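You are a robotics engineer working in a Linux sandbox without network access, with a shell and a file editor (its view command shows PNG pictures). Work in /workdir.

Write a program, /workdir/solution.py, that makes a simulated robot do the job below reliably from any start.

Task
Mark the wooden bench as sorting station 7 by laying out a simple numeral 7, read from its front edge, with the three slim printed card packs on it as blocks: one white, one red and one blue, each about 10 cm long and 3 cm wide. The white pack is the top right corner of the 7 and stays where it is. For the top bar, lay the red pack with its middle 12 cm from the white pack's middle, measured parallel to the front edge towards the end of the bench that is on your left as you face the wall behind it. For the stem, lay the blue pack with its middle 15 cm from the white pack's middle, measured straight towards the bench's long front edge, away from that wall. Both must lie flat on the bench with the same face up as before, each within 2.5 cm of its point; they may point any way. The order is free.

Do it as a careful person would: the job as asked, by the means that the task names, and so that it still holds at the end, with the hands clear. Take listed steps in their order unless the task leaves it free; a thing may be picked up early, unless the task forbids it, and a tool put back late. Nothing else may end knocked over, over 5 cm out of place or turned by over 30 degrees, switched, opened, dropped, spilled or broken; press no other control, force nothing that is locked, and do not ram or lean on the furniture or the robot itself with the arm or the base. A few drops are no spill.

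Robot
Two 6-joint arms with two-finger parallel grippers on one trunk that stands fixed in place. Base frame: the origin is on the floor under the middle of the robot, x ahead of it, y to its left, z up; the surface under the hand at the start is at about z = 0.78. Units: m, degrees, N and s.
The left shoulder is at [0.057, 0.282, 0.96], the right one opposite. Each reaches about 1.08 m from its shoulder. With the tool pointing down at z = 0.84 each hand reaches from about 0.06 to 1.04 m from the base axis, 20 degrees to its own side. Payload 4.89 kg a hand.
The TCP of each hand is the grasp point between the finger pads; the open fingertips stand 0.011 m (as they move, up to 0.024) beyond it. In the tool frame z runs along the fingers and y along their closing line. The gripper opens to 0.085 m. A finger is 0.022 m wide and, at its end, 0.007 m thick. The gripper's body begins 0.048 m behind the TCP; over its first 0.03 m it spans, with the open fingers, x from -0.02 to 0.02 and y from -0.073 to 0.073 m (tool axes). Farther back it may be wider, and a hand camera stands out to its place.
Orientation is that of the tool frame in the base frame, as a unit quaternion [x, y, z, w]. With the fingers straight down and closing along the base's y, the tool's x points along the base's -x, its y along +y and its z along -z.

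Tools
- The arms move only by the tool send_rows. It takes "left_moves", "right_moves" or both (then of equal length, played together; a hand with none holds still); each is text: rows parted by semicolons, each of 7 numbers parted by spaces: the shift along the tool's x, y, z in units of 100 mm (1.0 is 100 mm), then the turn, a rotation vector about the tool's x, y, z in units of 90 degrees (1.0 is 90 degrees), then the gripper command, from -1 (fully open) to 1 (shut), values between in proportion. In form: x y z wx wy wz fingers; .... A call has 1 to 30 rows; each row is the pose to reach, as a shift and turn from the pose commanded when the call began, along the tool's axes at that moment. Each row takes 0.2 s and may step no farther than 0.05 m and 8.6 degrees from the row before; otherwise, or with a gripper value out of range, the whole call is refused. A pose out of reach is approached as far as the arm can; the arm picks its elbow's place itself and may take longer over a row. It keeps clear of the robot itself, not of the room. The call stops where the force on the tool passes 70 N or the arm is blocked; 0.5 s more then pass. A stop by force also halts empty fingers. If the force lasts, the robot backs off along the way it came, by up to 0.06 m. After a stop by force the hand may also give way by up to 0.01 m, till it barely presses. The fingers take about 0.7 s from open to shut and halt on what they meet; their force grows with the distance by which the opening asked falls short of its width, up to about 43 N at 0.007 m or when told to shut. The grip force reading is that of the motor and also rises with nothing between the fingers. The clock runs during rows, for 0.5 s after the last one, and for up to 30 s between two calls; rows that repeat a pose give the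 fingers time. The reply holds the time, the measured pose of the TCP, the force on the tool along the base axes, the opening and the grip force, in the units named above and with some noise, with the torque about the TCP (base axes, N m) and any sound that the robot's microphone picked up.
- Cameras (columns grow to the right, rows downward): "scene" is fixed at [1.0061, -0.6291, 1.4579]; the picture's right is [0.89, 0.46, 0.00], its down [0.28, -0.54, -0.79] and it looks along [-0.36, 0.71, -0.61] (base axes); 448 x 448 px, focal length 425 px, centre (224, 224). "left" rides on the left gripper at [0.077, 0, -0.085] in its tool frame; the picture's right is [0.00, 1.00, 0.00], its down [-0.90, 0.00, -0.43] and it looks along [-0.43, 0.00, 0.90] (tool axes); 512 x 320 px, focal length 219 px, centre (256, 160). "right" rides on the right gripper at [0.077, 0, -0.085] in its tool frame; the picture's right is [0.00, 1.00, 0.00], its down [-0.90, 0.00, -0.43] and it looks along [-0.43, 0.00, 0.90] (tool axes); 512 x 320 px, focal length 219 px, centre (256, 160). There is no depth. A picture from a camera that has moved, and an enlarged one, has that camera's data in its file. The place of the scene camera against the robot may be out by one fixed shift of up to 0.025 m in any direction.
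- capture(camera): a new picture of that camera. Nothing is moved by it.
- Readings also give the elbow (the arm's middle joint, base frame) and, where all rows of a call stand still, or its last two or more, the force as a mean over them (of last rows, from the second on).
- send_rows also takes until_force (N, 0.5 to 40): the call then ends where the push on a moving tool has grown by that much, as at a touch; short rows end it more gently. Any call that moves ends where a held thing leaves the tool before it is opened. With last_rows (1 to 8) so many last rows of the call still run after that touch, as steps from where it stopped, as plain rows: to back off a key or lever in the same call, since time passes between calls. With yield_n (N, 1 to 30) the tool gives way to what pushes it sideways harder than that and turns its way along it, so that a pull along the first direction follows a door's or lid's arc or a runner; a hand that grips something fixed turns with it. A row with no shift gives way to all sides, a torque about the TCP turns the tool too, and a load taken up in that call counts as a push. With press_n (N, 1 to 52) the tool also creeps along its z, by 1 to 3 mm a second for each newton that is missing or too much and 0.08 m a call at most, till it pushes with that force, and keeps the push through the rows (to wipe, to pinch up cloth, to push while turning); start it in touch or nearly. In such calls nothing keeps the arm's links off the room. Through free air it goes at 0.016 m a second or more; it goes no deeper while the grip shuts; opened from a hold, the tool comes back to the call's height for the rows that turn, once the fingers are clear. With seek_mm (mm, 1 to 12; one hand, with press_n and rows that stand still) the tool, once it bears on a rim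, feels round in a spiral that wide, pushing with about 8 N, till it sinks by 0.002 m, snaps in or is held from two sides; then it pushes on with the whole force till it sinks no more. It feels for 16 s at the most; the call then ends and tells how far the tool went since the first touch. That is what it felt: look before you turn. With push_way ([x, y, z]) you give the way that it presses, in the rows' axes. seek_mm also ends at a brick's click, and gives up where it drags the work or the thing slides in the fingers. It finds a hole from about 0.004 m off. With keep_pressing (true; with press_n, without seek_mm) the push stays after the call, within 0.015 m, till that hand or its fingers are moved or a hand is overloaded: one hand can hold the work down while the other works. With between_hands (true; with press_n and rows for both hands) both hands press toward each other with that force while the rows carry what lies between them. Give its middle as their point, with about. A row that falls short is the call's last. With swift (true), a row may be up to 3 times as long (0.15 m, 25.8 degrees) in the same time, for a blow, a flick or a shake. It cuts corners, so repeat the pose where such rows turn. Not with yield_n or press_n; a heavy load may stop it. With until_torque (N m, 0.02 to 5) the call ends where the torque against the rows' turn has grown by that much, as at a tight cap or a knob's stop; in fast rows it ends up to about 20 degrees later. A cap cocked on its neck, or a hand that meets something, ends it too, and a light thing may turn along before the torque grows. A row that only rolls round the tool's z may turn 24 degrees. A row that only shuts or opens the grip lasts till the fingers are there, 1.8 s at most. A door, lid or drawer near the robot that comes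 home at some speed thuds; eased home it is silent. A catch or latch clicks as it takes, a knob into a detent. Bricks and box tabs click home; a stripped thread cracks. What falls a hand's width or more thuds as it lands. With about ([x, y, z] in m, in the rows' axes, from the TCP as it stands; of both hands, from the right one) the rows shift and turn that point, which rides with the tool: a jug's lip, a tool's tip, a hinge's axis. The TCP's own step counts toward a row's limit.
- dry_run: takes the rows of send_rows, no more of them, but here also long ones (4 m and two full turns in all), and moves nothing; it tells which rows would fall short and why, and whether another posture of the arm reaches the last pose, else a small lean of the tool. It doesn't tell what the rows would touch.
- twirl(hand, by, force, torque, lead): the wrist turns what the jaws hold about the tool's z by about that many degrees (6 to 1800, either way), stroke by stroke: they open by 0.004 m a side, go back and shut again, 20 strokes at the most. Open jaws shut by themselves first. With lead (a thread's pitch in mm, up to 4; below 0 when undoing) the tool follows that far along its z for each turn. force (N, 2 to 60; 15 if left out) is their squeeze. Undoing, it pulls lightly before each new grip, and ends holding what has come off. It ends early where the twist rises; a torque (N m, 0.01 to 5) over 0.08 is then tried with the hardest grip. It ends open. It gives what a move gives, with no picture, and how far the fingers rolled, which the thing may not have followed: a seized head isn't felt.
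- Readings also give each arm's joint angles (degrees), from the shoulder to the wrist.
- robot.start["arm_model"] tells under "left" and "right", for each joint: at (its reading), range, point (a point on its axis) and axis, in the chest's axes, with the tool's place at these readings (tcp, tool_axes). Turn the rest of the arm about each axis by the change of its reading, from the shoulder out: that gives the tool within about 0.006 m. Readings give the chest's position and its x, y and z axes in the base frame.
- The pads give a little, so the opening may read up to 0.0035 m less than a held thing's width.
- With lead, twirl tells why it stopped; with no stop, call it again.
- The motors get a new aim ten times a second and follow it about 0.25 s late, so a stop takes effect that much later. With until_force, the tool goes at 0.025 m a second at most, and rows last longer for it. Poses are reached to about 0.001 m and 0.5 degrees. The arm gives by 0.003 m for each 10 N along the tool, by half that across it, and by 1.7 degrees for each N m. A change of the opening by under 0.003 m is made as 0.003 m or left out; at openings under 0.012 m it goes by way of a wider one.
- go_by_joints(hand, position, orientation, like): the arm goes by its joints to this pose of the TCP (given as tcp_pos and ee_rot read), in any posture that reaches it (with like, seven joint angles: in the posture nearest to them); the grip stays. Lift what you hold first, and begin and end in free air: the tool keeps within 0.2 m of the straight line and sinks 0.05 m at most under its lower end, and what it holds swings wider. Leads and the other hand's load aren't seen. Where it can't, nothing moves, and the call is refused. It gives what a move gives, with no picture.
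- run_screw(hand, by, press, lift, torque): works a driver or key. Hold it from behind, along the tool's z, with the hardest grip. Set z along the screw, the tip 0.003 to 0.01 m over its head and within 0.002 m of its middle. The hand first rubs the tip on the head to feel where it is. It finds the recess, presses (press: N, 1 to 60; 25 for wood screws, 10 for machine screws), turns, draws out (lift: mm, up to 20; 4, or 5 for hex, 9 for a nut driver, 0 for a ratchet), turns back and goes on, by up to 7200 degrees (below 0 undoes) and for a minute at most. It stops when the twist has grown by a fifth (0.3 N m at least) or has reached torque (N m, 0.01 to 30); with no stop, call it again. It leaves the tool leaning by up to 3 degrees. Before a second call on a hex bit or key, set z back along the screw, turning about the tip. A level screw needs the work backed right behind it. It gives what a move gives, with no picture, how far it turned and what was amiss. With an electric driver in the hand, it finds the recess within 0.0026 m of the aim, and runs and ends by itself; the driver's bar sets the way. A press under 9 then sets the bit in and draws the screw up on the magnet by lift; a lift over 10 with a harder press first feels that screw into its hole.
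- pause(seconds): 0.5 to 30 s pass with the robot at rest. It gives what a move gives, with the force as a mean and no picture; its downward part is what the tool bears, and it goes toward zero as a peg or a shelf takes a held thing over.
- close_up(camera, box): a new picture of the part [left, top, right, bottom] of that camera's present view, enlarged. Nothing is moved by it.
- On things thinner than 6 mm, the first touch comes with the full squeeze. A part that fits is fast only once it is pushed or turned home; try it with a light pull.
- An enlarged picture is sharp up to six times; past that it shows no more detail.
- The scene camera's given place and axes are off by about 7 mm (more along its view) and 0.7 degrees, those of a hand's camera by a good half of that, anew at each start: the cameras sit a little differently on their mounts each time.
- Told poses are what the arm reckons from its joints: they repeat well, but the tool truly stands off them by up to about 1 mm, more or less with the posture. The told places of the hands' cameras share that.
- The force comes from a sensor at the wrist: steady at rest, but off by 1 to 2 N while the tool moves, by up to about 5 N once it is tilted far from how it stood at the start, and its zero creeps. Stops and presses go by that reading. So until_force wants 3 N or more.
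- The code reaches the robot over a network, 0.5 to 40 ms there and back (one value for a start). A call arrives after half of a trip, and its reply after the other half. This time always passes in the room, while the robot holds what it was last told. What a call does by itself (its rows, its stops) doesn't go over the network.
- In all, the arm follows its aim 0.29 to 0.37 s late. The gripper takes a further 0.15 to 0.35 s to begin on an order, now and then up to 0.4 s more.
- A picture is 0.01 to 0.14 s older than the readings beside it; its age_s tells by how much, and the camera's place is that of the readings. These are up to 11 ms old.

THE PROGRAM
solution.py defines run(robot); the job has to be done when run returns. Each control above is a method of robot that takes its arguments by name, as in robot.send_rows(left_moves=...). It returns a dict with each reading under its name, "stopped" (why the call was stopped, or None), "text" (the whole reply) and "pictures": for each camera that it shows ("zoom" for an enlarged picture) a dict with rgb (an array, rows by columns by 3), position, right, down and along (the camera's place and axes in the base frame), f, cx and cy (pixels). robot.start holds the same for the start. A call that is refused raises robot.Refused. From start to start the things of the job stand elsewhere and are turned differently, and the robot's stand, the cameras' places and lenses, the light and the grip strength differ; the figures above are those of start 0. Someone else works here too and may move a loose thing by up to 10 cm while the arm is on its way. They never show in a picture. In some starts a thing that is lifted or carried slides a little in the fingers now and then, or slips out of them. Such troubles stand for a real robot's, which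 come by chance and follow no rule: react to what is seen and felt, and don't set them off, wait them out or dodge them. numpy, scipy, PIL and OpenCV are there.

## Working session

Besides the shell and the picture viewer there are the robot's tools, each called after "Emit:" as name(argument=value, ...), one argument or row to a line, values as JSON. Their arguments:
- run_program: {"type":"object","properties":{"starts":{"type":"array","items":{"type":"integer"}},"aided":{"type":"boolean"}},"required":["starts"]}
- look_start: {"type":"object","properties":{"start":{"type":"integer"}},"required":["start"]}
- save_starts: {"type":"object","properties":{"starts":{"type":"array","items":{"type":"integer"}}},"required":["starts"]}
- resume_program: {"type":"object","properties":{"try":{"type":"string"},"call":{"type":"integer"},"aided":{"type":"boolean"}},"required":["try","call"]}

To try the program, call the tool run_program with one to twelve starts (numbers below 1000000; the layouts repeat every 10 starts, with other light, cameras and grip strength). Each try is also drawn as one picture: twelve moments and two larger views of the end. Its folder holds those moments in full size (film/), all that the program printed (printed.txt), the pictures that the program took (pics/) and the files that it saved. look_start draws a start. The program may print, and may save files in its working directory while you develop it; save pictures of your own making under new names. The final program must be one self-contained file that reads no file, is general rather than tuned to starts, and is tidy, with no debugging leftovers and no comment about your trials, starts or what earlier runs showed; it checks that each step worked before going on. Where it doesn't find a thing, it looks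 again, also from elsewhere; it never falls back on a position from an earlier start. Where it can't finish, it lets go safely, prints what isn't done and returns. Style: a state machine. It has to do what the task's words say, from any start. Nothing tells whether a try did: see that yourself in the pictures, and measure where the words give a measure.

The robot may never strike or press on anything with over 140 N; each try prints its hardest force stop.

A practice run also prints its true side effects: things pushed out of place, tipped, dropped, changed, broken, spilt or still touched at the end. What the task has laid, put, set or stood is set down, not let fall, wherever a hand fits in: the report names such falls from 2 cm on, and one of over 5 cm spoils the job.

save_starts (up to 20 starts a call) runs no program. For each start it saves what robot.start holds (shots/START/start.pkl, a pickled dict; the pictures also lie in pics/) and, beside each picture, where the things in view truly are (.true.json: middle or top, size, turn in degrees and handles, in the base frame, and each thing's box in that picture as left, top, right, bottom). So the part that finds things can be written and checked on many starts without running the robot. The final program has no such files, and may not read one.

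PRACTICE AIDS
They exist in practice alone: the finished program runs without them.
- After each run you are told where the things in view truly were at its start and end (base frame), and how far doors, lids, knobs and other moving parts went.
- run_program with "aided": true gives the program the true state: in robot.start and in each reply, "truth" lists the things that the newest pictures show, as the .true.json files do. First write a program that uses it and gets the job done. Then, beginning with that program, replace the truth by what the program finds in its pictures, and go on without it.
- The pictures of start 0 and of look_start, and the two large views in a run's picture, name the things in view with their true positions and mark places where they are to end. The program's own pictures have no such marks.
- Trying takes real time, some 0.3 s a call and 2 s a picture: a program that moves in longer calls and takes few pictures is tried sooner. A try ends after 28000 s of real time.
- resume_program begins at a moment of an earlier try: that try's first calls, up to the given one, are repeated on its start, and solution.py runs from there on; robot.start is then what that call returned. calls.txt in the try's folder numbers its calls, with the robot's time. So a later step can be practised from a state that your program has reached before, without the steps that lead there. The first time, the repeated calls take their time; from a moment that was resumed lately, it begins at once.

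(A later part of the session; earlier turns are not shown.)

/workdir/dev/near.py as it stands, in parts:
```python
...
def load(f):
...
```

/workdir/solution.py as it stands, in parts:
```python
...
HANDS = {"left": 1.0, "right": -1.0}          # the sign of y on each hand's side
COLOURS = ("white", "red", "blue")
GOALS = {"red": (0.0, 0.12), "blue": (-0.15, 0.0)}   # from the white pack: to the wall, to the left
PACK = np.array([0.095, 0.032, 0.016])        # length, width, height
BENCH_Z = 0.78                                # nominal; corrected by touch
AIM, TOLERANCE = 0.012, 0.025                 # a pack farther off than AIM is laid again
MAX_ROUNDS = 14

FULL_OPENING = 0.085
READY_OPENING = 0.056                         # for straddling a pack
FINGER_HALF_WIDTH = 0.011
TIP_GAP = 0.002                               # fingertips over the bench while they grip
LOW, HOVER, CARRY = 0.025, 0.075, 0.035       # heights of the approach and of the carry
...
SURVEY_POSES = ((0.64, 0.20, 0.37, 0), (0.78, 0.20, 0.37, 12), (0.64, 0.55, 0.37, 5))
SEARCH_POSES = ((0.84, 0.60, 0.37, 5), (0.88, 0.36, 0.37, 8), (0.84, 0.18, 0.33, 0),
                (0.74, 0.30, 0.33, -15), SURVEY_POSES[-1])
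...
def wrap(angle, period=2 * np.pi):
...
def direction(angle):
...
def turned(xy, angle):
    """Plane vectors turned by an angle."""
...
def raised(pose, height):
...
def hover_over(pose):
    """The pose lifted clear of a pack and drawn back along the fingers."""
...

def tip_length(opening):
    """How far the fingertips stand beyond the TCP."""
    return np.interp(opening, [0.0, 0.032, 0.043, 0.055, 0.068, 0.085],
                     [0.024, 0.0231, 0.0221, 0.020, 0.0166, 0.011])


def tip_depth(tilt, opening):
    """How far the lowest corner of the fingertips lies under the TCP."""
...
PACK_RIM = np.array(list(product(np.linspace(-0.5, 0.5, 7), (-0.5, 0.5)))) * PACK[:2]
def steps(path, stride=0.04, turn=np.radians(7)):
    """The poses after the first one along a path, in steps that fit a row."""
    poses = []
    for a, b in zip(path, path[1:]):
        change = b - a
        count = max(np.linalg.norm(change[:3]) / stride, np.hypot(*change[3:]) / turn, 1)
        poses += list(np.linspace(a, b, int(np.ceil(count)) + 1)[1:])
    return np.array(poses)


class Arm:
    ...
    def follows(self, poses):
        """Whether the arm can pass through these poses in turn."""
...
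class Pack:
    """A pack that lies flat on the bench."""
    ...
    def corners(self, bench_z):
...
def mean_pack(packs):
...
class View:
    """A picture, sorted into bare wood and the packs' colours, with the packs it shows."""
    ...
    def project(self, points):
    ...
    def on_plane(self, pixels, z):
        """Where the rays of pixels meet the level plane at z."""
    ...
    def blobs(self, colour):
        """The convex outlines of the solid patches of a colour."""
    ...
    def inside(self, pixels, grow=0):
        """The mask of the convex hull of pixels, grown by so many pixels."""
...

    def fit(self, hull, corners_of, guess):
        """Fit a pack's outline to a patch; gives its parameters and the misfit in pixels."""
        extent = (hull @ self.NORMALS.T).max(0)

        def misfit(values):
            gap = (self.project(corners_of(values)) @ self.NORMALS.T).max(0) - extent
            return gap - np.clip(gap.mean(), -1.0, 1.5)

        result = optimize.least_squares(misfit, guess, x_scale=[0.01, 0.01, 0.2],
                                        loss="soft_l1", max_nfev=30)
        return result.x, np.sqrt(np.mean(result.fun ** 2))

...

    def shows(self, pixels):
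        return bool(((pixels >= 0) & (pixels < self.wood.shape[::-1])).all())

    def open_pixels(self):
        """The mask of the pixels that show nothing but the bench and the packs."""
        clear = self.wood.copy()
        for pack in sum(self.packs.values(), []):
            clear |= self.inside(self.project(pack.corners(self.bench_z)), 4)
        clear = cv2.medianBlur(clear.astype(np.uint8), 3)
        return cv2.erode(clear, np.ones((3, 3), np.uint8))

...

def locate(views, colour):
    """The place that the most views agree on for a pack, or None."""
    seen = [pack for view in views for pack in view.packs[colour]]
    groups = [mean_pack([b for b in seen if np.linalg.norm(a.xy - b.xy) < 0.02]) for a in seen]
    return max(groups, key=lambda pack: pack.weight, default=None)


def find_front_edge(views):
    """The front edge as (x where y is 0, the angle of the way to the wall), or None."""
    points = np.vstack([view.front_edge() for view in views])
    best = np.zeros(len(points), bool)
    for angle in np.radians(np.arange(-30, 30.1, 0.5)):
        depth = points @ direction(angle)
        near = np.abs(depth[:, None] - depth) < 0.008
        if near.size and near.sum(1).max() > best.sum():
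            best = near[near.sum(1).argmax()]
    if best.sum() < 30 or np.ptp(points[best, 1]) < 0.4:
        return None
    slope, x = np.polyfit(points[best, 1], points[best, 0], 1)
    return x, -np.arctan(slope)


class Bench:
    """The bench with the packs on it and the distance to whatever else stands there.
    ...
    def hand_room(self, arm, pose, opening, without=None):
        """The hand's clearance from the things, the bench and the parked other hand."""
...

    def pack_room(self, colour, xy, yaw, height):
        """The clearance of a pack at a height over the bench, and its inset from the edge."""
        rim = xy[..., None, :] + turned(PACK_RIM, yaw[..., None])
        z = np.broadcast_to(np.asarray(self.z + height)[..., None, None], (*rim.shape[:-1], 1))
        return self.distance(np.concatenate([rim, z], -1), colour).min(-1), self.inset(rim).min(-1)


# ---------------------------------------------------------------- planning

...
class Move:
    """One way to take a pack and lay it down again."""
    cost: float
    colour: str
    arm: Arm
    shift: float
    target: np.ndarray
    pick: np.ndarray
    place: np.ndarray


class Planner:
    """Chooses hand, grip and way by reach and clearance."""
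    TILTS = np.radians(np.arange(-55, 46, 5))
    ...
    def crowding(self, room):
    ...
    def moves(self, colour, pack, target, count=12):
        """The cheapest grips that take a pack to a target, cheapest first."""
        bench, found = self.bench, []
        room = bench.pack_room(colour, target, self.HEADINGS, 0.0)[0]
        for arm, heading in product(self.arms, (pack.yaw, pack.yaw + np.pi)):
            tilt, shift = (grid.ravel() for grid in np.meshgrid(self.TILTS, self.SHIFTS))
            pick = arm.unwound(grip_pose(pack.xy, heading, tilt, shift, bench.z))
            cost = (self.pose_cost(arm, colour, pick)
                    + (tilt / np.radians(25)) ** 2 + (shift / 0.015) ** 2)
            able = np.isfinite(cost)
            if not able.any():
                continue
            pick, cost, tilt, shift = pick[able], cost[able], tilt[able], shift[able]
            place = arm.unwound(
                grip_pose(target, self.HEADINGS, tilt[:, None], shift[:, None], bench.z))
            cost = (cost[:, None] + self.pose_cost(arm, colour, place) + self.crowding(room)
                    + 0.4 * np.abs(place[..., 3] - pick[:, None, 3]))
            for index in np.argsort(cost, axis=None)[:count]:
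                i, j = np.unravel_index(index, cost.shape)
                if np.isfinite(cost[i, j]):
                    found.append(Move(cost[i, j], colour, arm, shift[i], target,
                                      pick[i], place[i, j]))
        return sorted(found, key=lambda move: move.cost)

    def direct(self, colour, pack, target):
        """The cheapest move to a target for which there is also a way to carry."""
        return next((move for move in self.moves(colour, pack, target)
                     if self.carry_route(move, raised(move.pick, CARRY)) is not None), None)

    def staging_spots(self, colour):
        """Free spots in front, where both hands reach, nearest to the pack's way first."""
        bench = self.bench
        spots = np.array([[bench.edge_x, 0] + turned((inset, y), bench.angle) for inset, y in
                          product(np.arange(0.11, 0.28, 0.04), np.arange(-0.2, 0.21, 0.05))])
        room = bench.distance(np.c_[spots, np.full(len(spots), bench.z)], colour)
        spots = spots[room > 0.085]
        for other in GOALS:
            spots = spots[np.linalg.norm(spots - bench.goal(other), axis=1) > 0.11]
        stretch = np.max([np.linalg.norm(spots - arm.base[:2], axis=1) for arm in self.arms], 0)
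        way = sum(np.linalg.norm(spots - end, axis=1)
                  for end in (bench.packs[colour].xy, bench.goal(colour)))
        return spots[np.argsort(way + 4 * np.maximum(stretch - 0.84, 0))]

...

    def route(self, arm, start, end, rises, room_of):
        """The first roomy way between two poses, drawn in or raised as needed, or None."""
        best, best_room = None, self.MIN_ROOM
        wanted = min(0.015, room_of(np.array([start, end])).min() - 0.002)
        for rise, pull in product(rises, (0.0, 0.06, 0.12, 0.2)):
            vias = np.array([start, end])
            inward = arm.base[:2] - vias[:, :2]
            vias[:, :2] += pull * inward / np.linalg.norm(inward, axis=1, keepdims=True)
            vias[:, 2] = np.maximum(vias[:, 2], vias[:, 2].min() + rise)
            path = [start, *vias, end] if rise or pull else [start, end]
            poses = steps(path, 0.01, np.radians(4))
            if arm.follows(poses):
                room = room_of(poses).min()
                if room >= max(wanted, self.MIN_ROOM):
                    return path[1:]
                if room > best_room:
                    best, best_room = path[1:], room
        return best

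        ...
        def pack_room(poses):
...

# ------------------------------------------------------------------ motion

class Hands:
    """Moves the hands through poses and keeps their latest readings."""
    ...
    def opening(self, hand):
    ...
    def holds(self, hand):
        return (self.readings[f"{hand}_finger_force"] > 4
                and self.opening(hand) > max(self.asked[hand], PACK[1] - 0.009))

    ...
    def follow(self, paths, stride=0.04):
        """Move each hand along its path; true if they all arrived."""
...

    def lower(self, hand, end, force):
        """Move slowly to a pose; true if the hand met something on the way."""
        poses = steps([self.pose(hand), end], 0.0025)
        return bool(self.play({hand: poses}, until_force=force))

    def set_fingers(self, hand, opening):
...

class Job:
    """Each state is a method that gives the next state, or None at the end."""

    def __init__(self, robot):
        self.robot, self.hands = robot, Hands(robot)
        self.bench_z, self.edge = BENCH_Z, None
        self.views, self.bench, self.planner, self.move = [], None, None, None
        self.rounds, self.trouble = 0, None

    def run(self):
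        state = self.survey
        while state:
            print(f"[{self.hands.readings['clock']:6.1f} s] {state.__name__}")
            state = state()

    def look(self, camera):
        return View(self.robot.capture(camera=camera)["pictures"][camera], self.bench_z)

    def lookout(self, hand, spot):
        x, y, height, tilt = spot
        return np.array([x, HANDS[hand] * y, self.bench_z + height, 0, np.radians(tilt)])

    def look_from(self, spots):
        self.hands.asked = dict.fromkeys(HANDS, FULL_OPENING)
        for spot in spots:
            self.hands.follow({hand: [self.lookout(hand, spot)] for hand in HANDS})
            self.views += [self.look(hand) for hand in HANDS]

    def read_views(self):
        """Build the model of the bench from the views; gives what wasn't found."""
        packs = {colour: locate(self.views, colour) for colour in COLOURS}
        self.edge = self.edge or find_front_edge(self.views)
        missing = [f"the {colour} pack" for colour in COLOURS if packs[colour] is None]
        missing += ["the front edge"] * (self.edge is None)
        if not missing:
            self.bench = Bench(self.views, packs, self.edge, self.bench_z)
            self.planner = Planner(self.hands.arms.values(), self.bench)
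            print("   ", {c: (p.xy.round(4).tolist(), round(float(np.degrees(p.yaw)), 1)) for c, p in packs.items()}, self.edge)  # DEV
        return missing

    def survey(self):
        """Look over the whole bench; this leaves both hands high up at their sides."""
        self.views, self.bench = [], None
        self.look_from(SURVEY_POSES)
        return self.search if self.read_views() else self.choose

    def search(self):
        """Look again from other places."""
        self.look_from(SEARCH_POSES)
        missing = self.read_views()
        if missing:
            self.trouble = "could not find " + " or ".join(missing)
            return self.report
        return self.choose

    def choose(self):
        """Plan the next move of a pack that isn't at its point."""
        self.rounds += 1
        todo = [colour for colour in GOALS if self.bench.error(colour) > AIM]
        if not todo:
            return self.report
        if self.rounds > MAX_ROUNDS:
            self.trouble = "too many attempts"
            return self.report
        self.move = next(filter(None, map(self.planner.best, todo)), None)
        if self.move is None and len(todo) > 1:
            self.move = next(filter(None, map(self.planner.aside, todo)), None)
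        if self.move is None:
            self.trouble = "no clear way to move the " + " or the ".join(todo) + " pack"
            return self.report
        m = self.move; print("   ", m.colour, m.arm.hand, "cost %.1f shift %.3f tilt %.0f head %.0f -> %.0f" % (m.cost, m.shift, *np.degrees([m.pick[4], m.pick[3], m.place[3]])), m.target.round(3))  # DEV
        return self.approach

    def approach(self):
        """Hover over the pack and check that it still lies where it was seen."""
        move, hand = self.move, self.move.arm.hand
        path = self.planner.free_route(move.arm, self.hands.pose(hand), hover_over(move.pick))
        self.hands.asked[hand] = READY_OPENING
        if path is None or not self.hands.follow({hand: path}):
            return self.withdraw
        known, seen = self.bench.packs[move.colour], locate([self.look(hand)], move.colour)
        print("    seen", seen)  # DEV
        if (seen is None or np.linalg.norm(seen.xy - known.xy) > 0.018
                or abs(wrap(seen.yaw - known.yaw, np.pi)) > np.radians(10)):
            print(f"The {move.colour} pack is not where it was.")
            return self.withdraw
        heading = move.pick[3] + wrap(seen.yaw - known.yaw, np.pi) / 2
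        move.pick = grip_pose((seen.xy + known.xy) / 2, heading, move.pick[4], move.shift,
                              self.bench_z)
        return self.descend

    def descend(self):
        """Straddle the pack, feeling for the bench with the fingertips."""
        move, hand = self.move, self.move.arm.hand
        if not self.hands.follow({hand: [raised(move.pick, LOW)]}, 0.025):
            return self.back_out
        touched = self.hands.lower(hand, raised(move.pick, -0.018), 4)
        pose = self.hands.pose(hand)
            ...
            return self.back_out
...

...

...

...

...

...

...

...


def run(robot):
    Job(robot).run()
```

View /workdir/dev/a.png

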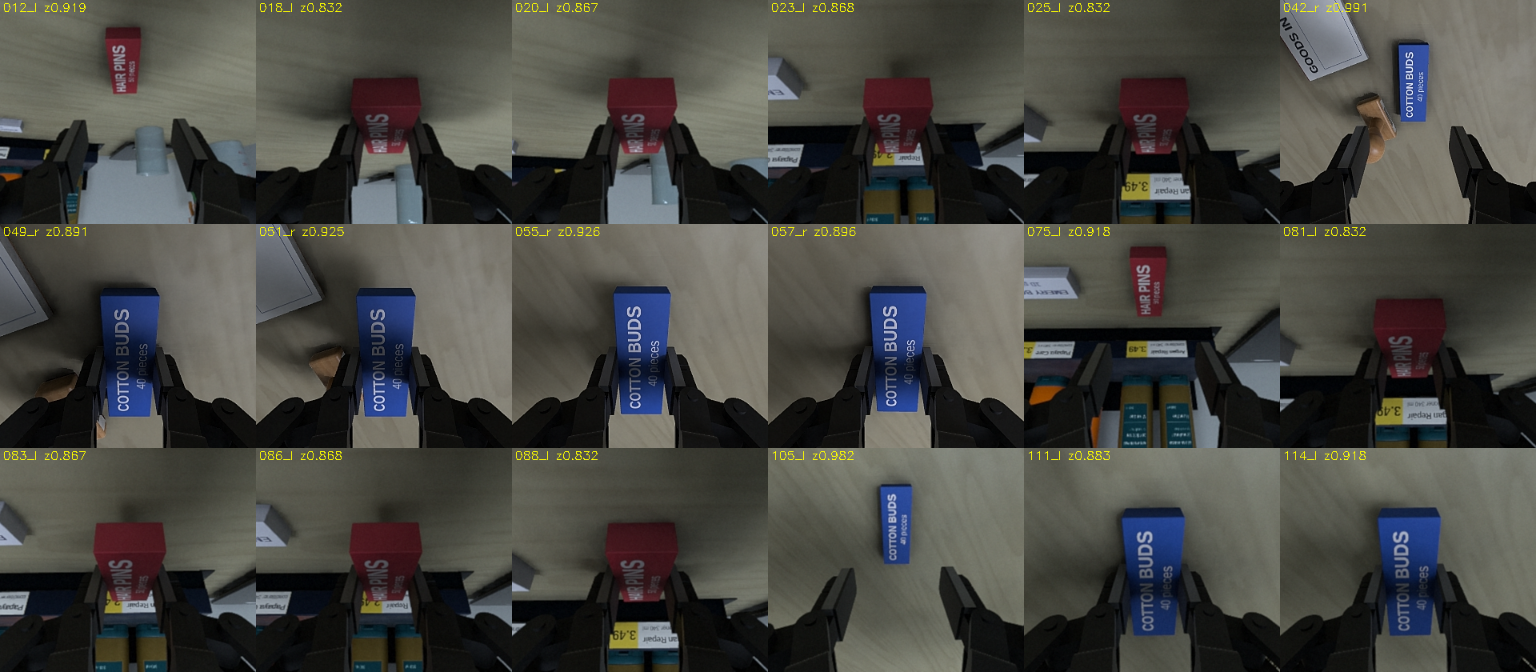

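```bash
cd /workdir; cp solution.py dev/v1.py; python3 - <<'E'
s=open('solution.py').read()
def rep(a,b,n=1):
    global s
    assert s.count(a)==n,(s.count(a),a)
    s=s.replace(a,b)
def between(a,b,new):
    global s
    i=s.index(a); j=s.index(b,i)
    s=s[:i]+new+s[j:]

# ---- perception
between('    def fit(self, hull, corners_of, guess):','    def shows(self, pixels):','''    def fit(self, hull, guess):
        """The pack whose outline fits a patch, or None if the patch has another shape."""
        extent = (hull @ self.NORMALS.T).max(0)

        def gaps(values):
            gap = (self.outline(Pack(values[:2], values[2])) @ self.NORMALS.T).max(0) - extent
            return gap - np.clip(gap.mean(), -1.0, 1.5)

        result = optimize.least_squares(gaps, [*guess.xy, guess.yaw], x_scale=[0.01, 0.01, 0.2],
                                        loss="soft_l1", max_nfev=30)
        misfit = np.sqrt(np.mean(result.fun ** 2))
        distance = np.linalg.norm([*result.x[:2], self.bench_z] - self.position)
        if misfit > 0.5 + 0.0025 * self.f / distance:
            return None
        return Pack(result.x[:2], result.x[2], distance ** -2 / (1 + misfit ** 2))

    def find(self, colour):
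        """The patches of a colour that have a pack's outline and lie on bare wood."""
        found = []
        for hull in self.blobs(colour):
            ground = self.on_plane(hull, self.bench_z + PACK[2] / 2)
            middle, sides, angle = cv2.minAreaRect(ground.astype(np.float32))
            if not (0.07 < max(sides) < 0.17 and 0.015 < min(sides) < 0.085):
                continue
            if colour == "white" and np.percentile(self.light[self.inside(hull)], 85) < -0.1:
                continue
            yaw = np.radians(angle + 90 * (sides[1] > sides[0]))
            pack = self.fit(hull, Pack(np.array(middle), yaw))
            if pack and self.shows(outline := self.outline(pack)):
                if self.wood[self.inside(outline, 6) & ~self.inside(outline, 3)].mean() > 0.55:
                    found.append(pack)
        return found

    def confirm(self, colour, expected):
        """The pack as seen from close by, or None if it doesn't lie where it is expected."""
        wanted = self.inside(self.outline(expected))
        hull = max(self.blobs(colour), key=lambda h: wanted[self.inside(h)].sum(), default=None)
        pack = None if hull is None else self.fit(hull, expected)
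        if pack is None:
            return None
        along, across = np.abs(turned(pack.xy - expected.xy, -expected.yaw))
        twist = abs(wrap(pack.yaw - expected.yaw, np.pi))
        print("    confirm %.4f %.4f %.1f" % (along, across, np.degrees(twist)))  # DEV
        return pack if along < 0.02 and across < 0.012 and twist < np.radians(10) else None

    def outline(self, pack):
        return self.project(pack.corners(self.bench_z))

    def lacks(self, pack):
        """Whether there is bare wood where a pack should be."""
        outline = self.outline(pack)
        return self.shows(outline) and self.wood[self.inside(outline)].mean() > 0.7

''')
rep('clear |= self.inside(self.project(pack.corners(self.bench_z)), 4)','clear |= self.inside(self.outline(pack), 4)')
between('def locate(views, colour):','def find_front_edge','''def locate(views, colour):
    """The place that the most views agree on for a pack and no later one denies, or None."""
    seen = [pack for index, view in enumerate(views) for pack in view.packs[colour]
            if not any(later.lacks(pack) for later in views[index + 1:])]
    groups = [mean_pack([b for b in seen if np.linalg.norm(a.xy - b.xy) < 0.025]) for a in seen]
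    return max(groups, key=lambda pack: pack.weight, default=None)


''')

# ---- routes
between('    def route(self, arm, start, end, rises, room_of):','# ------------------------------------------------------------------ motion','''    def detours(self, arm, start, end):
        """Pairs of poses by which a way may go: straight, drawn in, or swung to a side."""
        ends = np.array([start, end])
        inward = arm.base[:2] - ends[:, :2]
        inward /= np.linalg.norm(inward, axis=1, keepdims=True)
        run = end[:2] - start[:2]
        aside = direction(np.arctan2(run[1], run[0]) + np.pi / 2)
        yield ends
        for way, far in product((inward, -direction(self.bench.angle), aside, -aside),
                                (0.05, 0.11, 0.2)):
            vias = ends.copy()
            vias[:, :2] += far * way
            yield vias

    def route(self, arm, start, end, rises, risk_of):
        """The way between two poses with the least length and risk, or None."""
        best, best_cost = None, np.inf
        for rise, vias in product(rises, list(self.detours(arm, start, end))):
            vias = vias.copy()
            vias[:, 2] = np.maximum(vias[:, 2], vias[:, 2].min() + rise)
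            path = [start, *vias, end]
            length = np.linalg.norm(np.diff(path, axis=0)[:, :3], axis=1).sum()
            poses = steps(path, 0.01, np.radians(4))
            if length < best_cost and arm.follows(poses):
                cost = length + 0.01 * risk_of(poses).sum()
                if cost < best_cost:
                    best, best_cost = path[1:], cost
        return best

    def free_route(self, arm, start, end):
        """A way for the empty hand."""
        def risk_of(poses):
            room = self.bench.hand_room(arm, poses, FULL_OPENING)
            return self.crowding(room) + self.crowding(room / 3 + self.MIN_ROOM)

        return self.route(arm, start, end, (0.04, 0.12, 0.2, 0.28), risk_of)

    def carry_route(self, move, start, end):
        """A way for the held pack: low, over the bench, and round things rather than over."""
        bench, middle = self.bench, turned(move.target - move.place[:2], -move.place[3])

        def risk_of(poses):
            xy, height = poses[:, :2] + turned(middle, poses[:, 3]), poses[:, 2] - move.place[2]
            room = np.minimum(bench.pack_room(move.colour, xy, poses[:, 3], height),
                              bench.hand_room(move.arm, poses, PACK[1], move.colour))
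            below = bench.pack_room(move.colour, xy, poses[:, 3], 0.0)
            inset = bench.inset(xy)
            off_bench = inset < min(0.06, inset[0] - 0.005, inset[-1] - 0.005)
            return (2 * self.crowding(room) + self.crowding(np.maximum(below, self.MIN_ROOM))
                    + 200 * (height - CARRY) + np.where(off_bench, np.inf, 0))

        return self.route(move.arm, start, end, (0.0, 0.03, 0.07, 0.12), risk_of)


''')
between('    def pack_room(self, colour, xy, yaw, height):','# ---------------------------------------------------------------- planning','''    def pack_room(self, colour, xy, yaw, height):
        """The clearance of a pack at a height over the bench."""
        rim = xy[..., None, :] + turned(PACK_RIM, yaw[..., None])
        z = np.broadcast_to(np.asarray(self.z + height)[..., None, None], (*rim.shape[:-1], 1))
        return self.distance(np.concatenate([rim, z], -1), colour).min(-1)


''')
rep('room = bench.pack_room(colour, target, self.HEADINGS, 0.0)[0]','room = bench.pack_room(colour, target, self.HEADINGS, 0.0)')
between('    def direct(self, colour, pack, target):','    def staging_spots','''    def direct(self, colour, pack, target):
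        """The cheapest move to a target for which there are ways to come and to carry."""
        for move in self.moves(colour, pack, target):
            parked = lookout(move.arm.hand, SURVEY_POSES[-1], self.bench.z)
            move.carry = self.carry_route(move, raised(move.pick, CARRY), raised(move.place, CARRY))
            move.approach = move.carry and self.free_route(move.arm, parked, hover_over(move.pick))
            if move.approach:
                return move
        return None

''')
rep('''    place: np.ndarray

''','''    place: np.ndarray
    approach: list = None
    carry: list = None

''')
rep('''def tip_length(opening):''','''def lookout(hand, spot, bench_z):
    """A hand's pose for one of the survey or search poses."""
    x, y, height, tilt = spot
    return np.array([x, HANDS[hand] * y, bench_z + height, 0, np.radians(tilt)])


def tip_length(opening):''')
rep('''        count = max(np.linalg.norm(change[:3]) / stride, np.hypot(*change[3:]) / turn, 1)
        poses += list(np.linspace(a, b, int(np.ceil(count)) + 1)[1:])
    return np.array(poses)''','''        count = max(np.linalg.norm(change[:3]) / stride, np.hypot(*change[3:]) / turn)
        poses += list(np.linspace(a, b, int(np.ceil(count)) + 1)[1:])
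    return np.array(poses or path[-1:])''')

# ---- state machine
between('class Job:','def run(robot):','''class Job:
    """Each state is a method that gives the next state, or None at the end."""

    def __init__(self, robot):
        self.robot, self.hands = robot, Hands(robot)
        self.bench_z, self.edge = BENCH_Z, None
        self.views, self.bench, self.planner, self.move = [], None, None, None
        self.rounds = 0
        self.laid = dict.fromkeys(GOALS, 0)   # how often each pack was set down at its point
        self.doubted = None                   # where a close look last failed to find a pack
        self.trusted = False                  # whether a survey has found it there even so

    def run(self):
        state = self.survey
        while state:
            print(f"[{self.hands.readings['clock']:6.1f} s] {state.__name__}")
            try:
                state = state()
            except self.robot.Refused as refusal:
                print("A call was refused:", refusal)
                self.bench = None
                state = self.report if state == self.let_go else self.let_go

    @property
    def hand(self):
        return self.move.arm.hand

    def look(self, camera):
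        return View(self.robot.capture(camera=camera)["pictures"][camera], self.bench_z)

    def look_from(self, spots):
        """Add views from these poses and model the bench; gives what wasn't found."""
        self.hands.asked = dict.fromkeys(HANDS, FULL_OPENING)
        for spot in spots:
            self.hands.follow({hand: [lookout(hand, spot, self.bench_z)] for hand in HANDS})
            self.views += [self.look(hand) for hand in HANDS]
        packs = {colour: pack for colour in COLOURS if (pack := locate(self.views, colour))}
        self.edge = self.edge or find_front_edge(self.views)
        print("   ", {c: (p.xy.round(4).tolist(), round(float(np.degrees(p.yaw)), 1)) for c, p in packs.items()}, np.round(self.edge, 4))  # DEV
        if self.edge and "white" in packs:
            self.bench = Bench(self.views, packs, self.edge, self.bench_z)
            self.planner = Planner(self.hands.arms.values(), self.bench)
        return ([f"the {colour} pack" for colour in COLOURS if colour not in packs]
                + ["the front edge"] * (self.edge is None))

    def look_closely(self):
        """The pack to be taken as the hand's camera sees it, or None if it has been moved."""
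        colour = self.move.colour
        known = self.bench.packs[colour]
        seen = self.look(self.hand).confirm(colour, known)
        if seen is None and not self.trusted:
            print(f"The {colour} pack is not where it was.")
            self.doubted = known.xy
            return None
        return seen or known

    def survey(self):
        """Look over the whole bench; this leaves both hands high up at their sides."""
        self.views, self.bench, self.move = [], None, None
        return self.search if self.look_from(SURVEY_POSES) else self.choose

    def search(self):
        """Look again from other places."""
        missing = self.look_from(SEARCH_POSES)
        if missing:
            print("Could not find", " or ".join(missing))
        return self.choose if self.bench else self.report

    def choose(self):
        """Plan the next move of a pack that isn't at its point."""
        self.rounds += 1
        bench = self.bench
        todo = [colour for colour in GOALS if colour in bench.packs
                and bench.error(colour) > (AIM if self.laid[colour] < 2 else LAST_AIM)]
        if self.rounds > MAX_ROUNDS:
            return self.report
        if not todo:
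            return self.cross_check
        self.move = next(filter(None, map(self.planner.best, todo)), None)
        if self.move is None and len(todo) > 1:
            self.move = next(filter(None, map(self.planner.aside, todo)), None)
        if self.move is None:
            print("There is no clear way to move the", " or the ".join(todo), "pack.")
            return self.report
        here = bench.packs[self.move.colour].xy
        self.trusted = self.doubted is not None and np.linalg.norm(here - self.doubted) < 0.006
        m = self.move; print("   ", m.colour, m.arm.hand, "cost %.1f shift %.3f tilt %.0f head %.0f -> %.0f" % (m.cost, m.shift, *np.degrees([m.pick[4], m.pick[3], m.place[3]])), m.target.round(3))  # DEV
        return self.approach

    def approach(self):
        """Hover over the pack and check that it still lies where it was seen."""
        move = self.move
        self.hands.asked[self.hand] = READY_OPENING
        seen = self.hands.follow({self.hand: move.approach}) and self.look_closely()
        if not seen:
            return self.withdraw
        known = self.bench.packs[move.colour]
        across = turned(seen.xy - known.xy, -known.yaw)[1]
        move.pick[:2] += turned((0, across / 2), known.yaw)
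        move.pick[3] += wrap(seen.yaw - known.yaw, np.pi) / 2
        return self.descend

    def descend(self):
        """Straddle the pack, feeling for the bench with the fingertips."""
        move, hands, hand = self.move, self.hands, self.hand
        if not hands.follow({hand: [raised(move.pick, LOW)]}, 0.025):
            return self.back_out
        touched = hands.lower(hand, raised(move.pick, -0.018))
        pose = hands.pose(hand)
        felt = pose[2] - tip_depth(pose[4], hands.opening(hand))
        print("    felt %.4f" % felt)  # DEV
        if not touched or abs(felt - self.bench_z) > 0.008:
            print("The fingertips did not come down on the bench.")
            return self.back_out
        self.bench_z = felt
        for planned in (move.pick, move.place):
            planned[2] = felt + TIP_GAP + tip_depth(planned[4], PACK[1])
        ready = hands.follow({hand: [move.pick]}) and self.look_closely()
        return self.grasp if ready else self.back_out

    def grasp(self):
        """Close on the pack and check that it is held squarely by its sides."""
        self.hands.set_fingers(self.hand, GRIP_OPENING)
        r = self.hands.readings; print("    grip", r[self.hand + "_opening"], r[self.hand + "_finger_force"])  # DEV
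        if self.hands.holds(self.hand) and self.hands.opening(self.hand) < PACK[1] + 0.005:
            return self.carry
        print("The grip did not take.")
        return self.release

    def carry(self):
        """Lift the pack a little and take it over its target."""
        for leg, stride in (([raised(self.move.pick, CARRY)], 0.012), (self.move.carry, 0.025)):
            arrived = self.hands.follow({self.hand: leg}, stride)
            if not self.hands.holds(self.hand):
                print("The pack slipped out.")
                return self.release
            if not arrived:
                return self.put_back
        return self.set_down

    def set_down(self):
        """Lower the pack until the bench bears it."""
        move = self.move
        touched = self.hands.lower(self.hand, raised(move.place, -0.01))
        early = self.hands.pose(self.hand)[2] - move.place[2]
        print("    down %.4f" % early)  # DEV
        if not self.hands.holds(self.hand):
            print("The pack slipped out.")
        elif not touched or early > PACK[2] - 0.003:
            print("The pack did not come down on the bench.")
            return self.put_back
        elif np.allclose(move.target, self.bench.goal(move.colour)):
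            self.laid[move.colour] += 1
        return self.release

    def put_back(self):
        """Return the held pack to where it was taken from."""
        move, start = self.move, self.hands.pose(self.hand)
        end = raised(move.pick, CARRY)
        start[2] = max(start[2], end[2])
        path = self.planner.carry_route(move, start, end)
        if path:
            self.hands.follow({self.hand: [start, *path]}, 0.025)
        self.lay_here()
        return self.release

    def lay_here(self):
        """Lower a held pack straight down until something bears it."""
        if self.hands.holds(self.hand):
            end = self.hands.pose(self.hand)
            end[2] = self.move.pick[2] - 0.01
            self.hands.lower(self.hand, end)

    def open_fingers(self):
        for _ in range(3):
            self.hands.set_fingers(self.hand, READY_OPENING)
            if self.hands.opening(self.hand) > READY_OPENING - 0.005:
                return

    def release(self):
        """Open the fingers until they are free of the pack."""
        self.open_fingers()
        return self.back_out

    def back_out(self):
        """Rise from around the pack."""
        pose = self.hands.pose(self.hand)
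        self.hands.follow({self.hand: [raised(pose, LOW), hover_over(pose)]}, 0.02)
        return self.withdraw

    def withdraw(self):
        """Take the hand up to where the next survey begins."""
        start, end = self.hands.pose(self.hand), lookout(self.hand, SURVEY_POSES[0], self.bench_z)
        path = self.planner.free_route(self.move.arm, start, end)
        self.hands.follow({self.hand: path or [raised(hover_over(start), 0.05), end]})
        return self.survey

    def cross_check(self):
        """Make sure by the scene camera that nothing was moved during the survey."""
        found = self.look("scene").packs
        for colour, white in product(GOALS, found["white"][:1]):
            goal = white.xy + turned(GOALS[colour], self.bench.angle)
            errors = [np.linalg.norm(pack.xy - goal) for pack in found[colour]]
            print("    cross", colour, np.round(errors, 4))  # DEV
            if errors and min(errors) > TOLERANCE and self.doubted is not self.bench.packs:
                return self.survey
        return self.report

    def let_go(self):
        """Set down whatever is held and raise the hand."""
        if self.move:
            self.lay_here()
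            self.open_fingers()
            self.hands.follow({self.hand: [hover_over(self.hands.pose(self.hand))]})
        return self.report

    def report(self):
        """Say what is done and what isn't."""
        for colour in GOALS:
            if self.bench is None or colour not in self.bench.packs:
                print(f"Not done: the {colour} pack could not be confirmed at its point.")
            else:
                error = self.bench.error(colour)
                print(f"{'Done' if error < TOLERANCE else 'Not done'}: the {colour} pack lies "
                      f"{1000 * error:.0f} mm from its point.")
        return None


''')
rep(''' and self.doubted is not self.bench.packs:
                return self.survey''',''' and not self.rechecked:
                self.rechecked = True
                return self.survey''')
rep("        self.rounds = 0\n","        self.rounds, self.rechecked = 0, False\n")
rep('''    def lower(self, hand, end, force):''','''    def lower(self, hand, end):''')
rep('until_force=force','until_force=TOUCH_FORCE')
rep('''AIM, TOLERANCE = 0.012, 0.025                 # a pack farther off than AIM is laid again
MAX_ROUNDS = 14''','''TOLERANCE = 0.025
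AIM, LAST_AIM = 0.013, 0.019                  # a pack farther off is laid again
MAX_ROUNDS = 20''')
rep('''FINGER_HALF_WIDTH = 0.011''','''GRIP_OPENING = PACK[1] - 0.008
TOUCH_FORCE = 4.0
FINGER_HALF_WIDTH = 0.011''')
rep('''        return (self.readings[f"{hand}_finger_force"] > 4
                and self.opening(hand) > max(self.asked[hand], PACK[1] - 0.009))''','''        return (self.readings[f"{hand}_finger_force"] > 4
                and self.opening(hand) > self.asked[hand] + 0.002)''')
open('solution.py','w').write(s)
E
cat > dev/tconf.py <<'E'
import sys,glob; sys.path.insert(0,'.'); sys.path.insert(0,'dev')
import numpy as np, solution as S
from near import load
for n,col,xy,yaw in ((18,'red',(0.83,0.44),20),(81,'red',(1.083,0.383),0),(88,'red',(1.079,0.383),0),(49,'blue',(0.84,-0.5),70),(12,'red',(0.83,0.44),20)):
    p=load(glob.glob('runs/004_start4/pics/%03d_*.json'%n)[0]); v=S.View(p,0.78)
    print(n,v.confirm(col,S.Pack(np.array(xy),np.radians(yaw))))
E
python3 dev/tconf.py
```

```text
    confirm 0.0028 0.0010 0.3
18 Pack(xy=array([0.82698898, 0.43999186]), yaw=np.float64(0.3548585042659856), weight=np.float64(21.35810022107246))
    confirm 0.0034 0.0022 1.0
81 Pack(xy=array([1.07959509, 0.38518196]), yaw=np.float64(-0.0172399925076342), weight=np.float64(7.769591104349783))
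    confirm 0.0031 0.0003 0.8
88 Pack(xy=array([1.07592152, 0.38268388]), yaw=np.float64(0.013774068570356719), weight=np.float64(7.034321243703654))
    confirm 0.0061 0.0024 0.3
49 Pack(xy=array([ 0.84435557, -0.49514678]), yaw=np.float64(1.226785642751339), weight=np.float64(5.548414802812947))
    confirm 0.0042 0.0012 0.1
12 Pack(xy=array([0.82641555, 0.43745083]), yaw=np.float64(0.3509012515601553), weight=np.float64(18.95495332909273))
```

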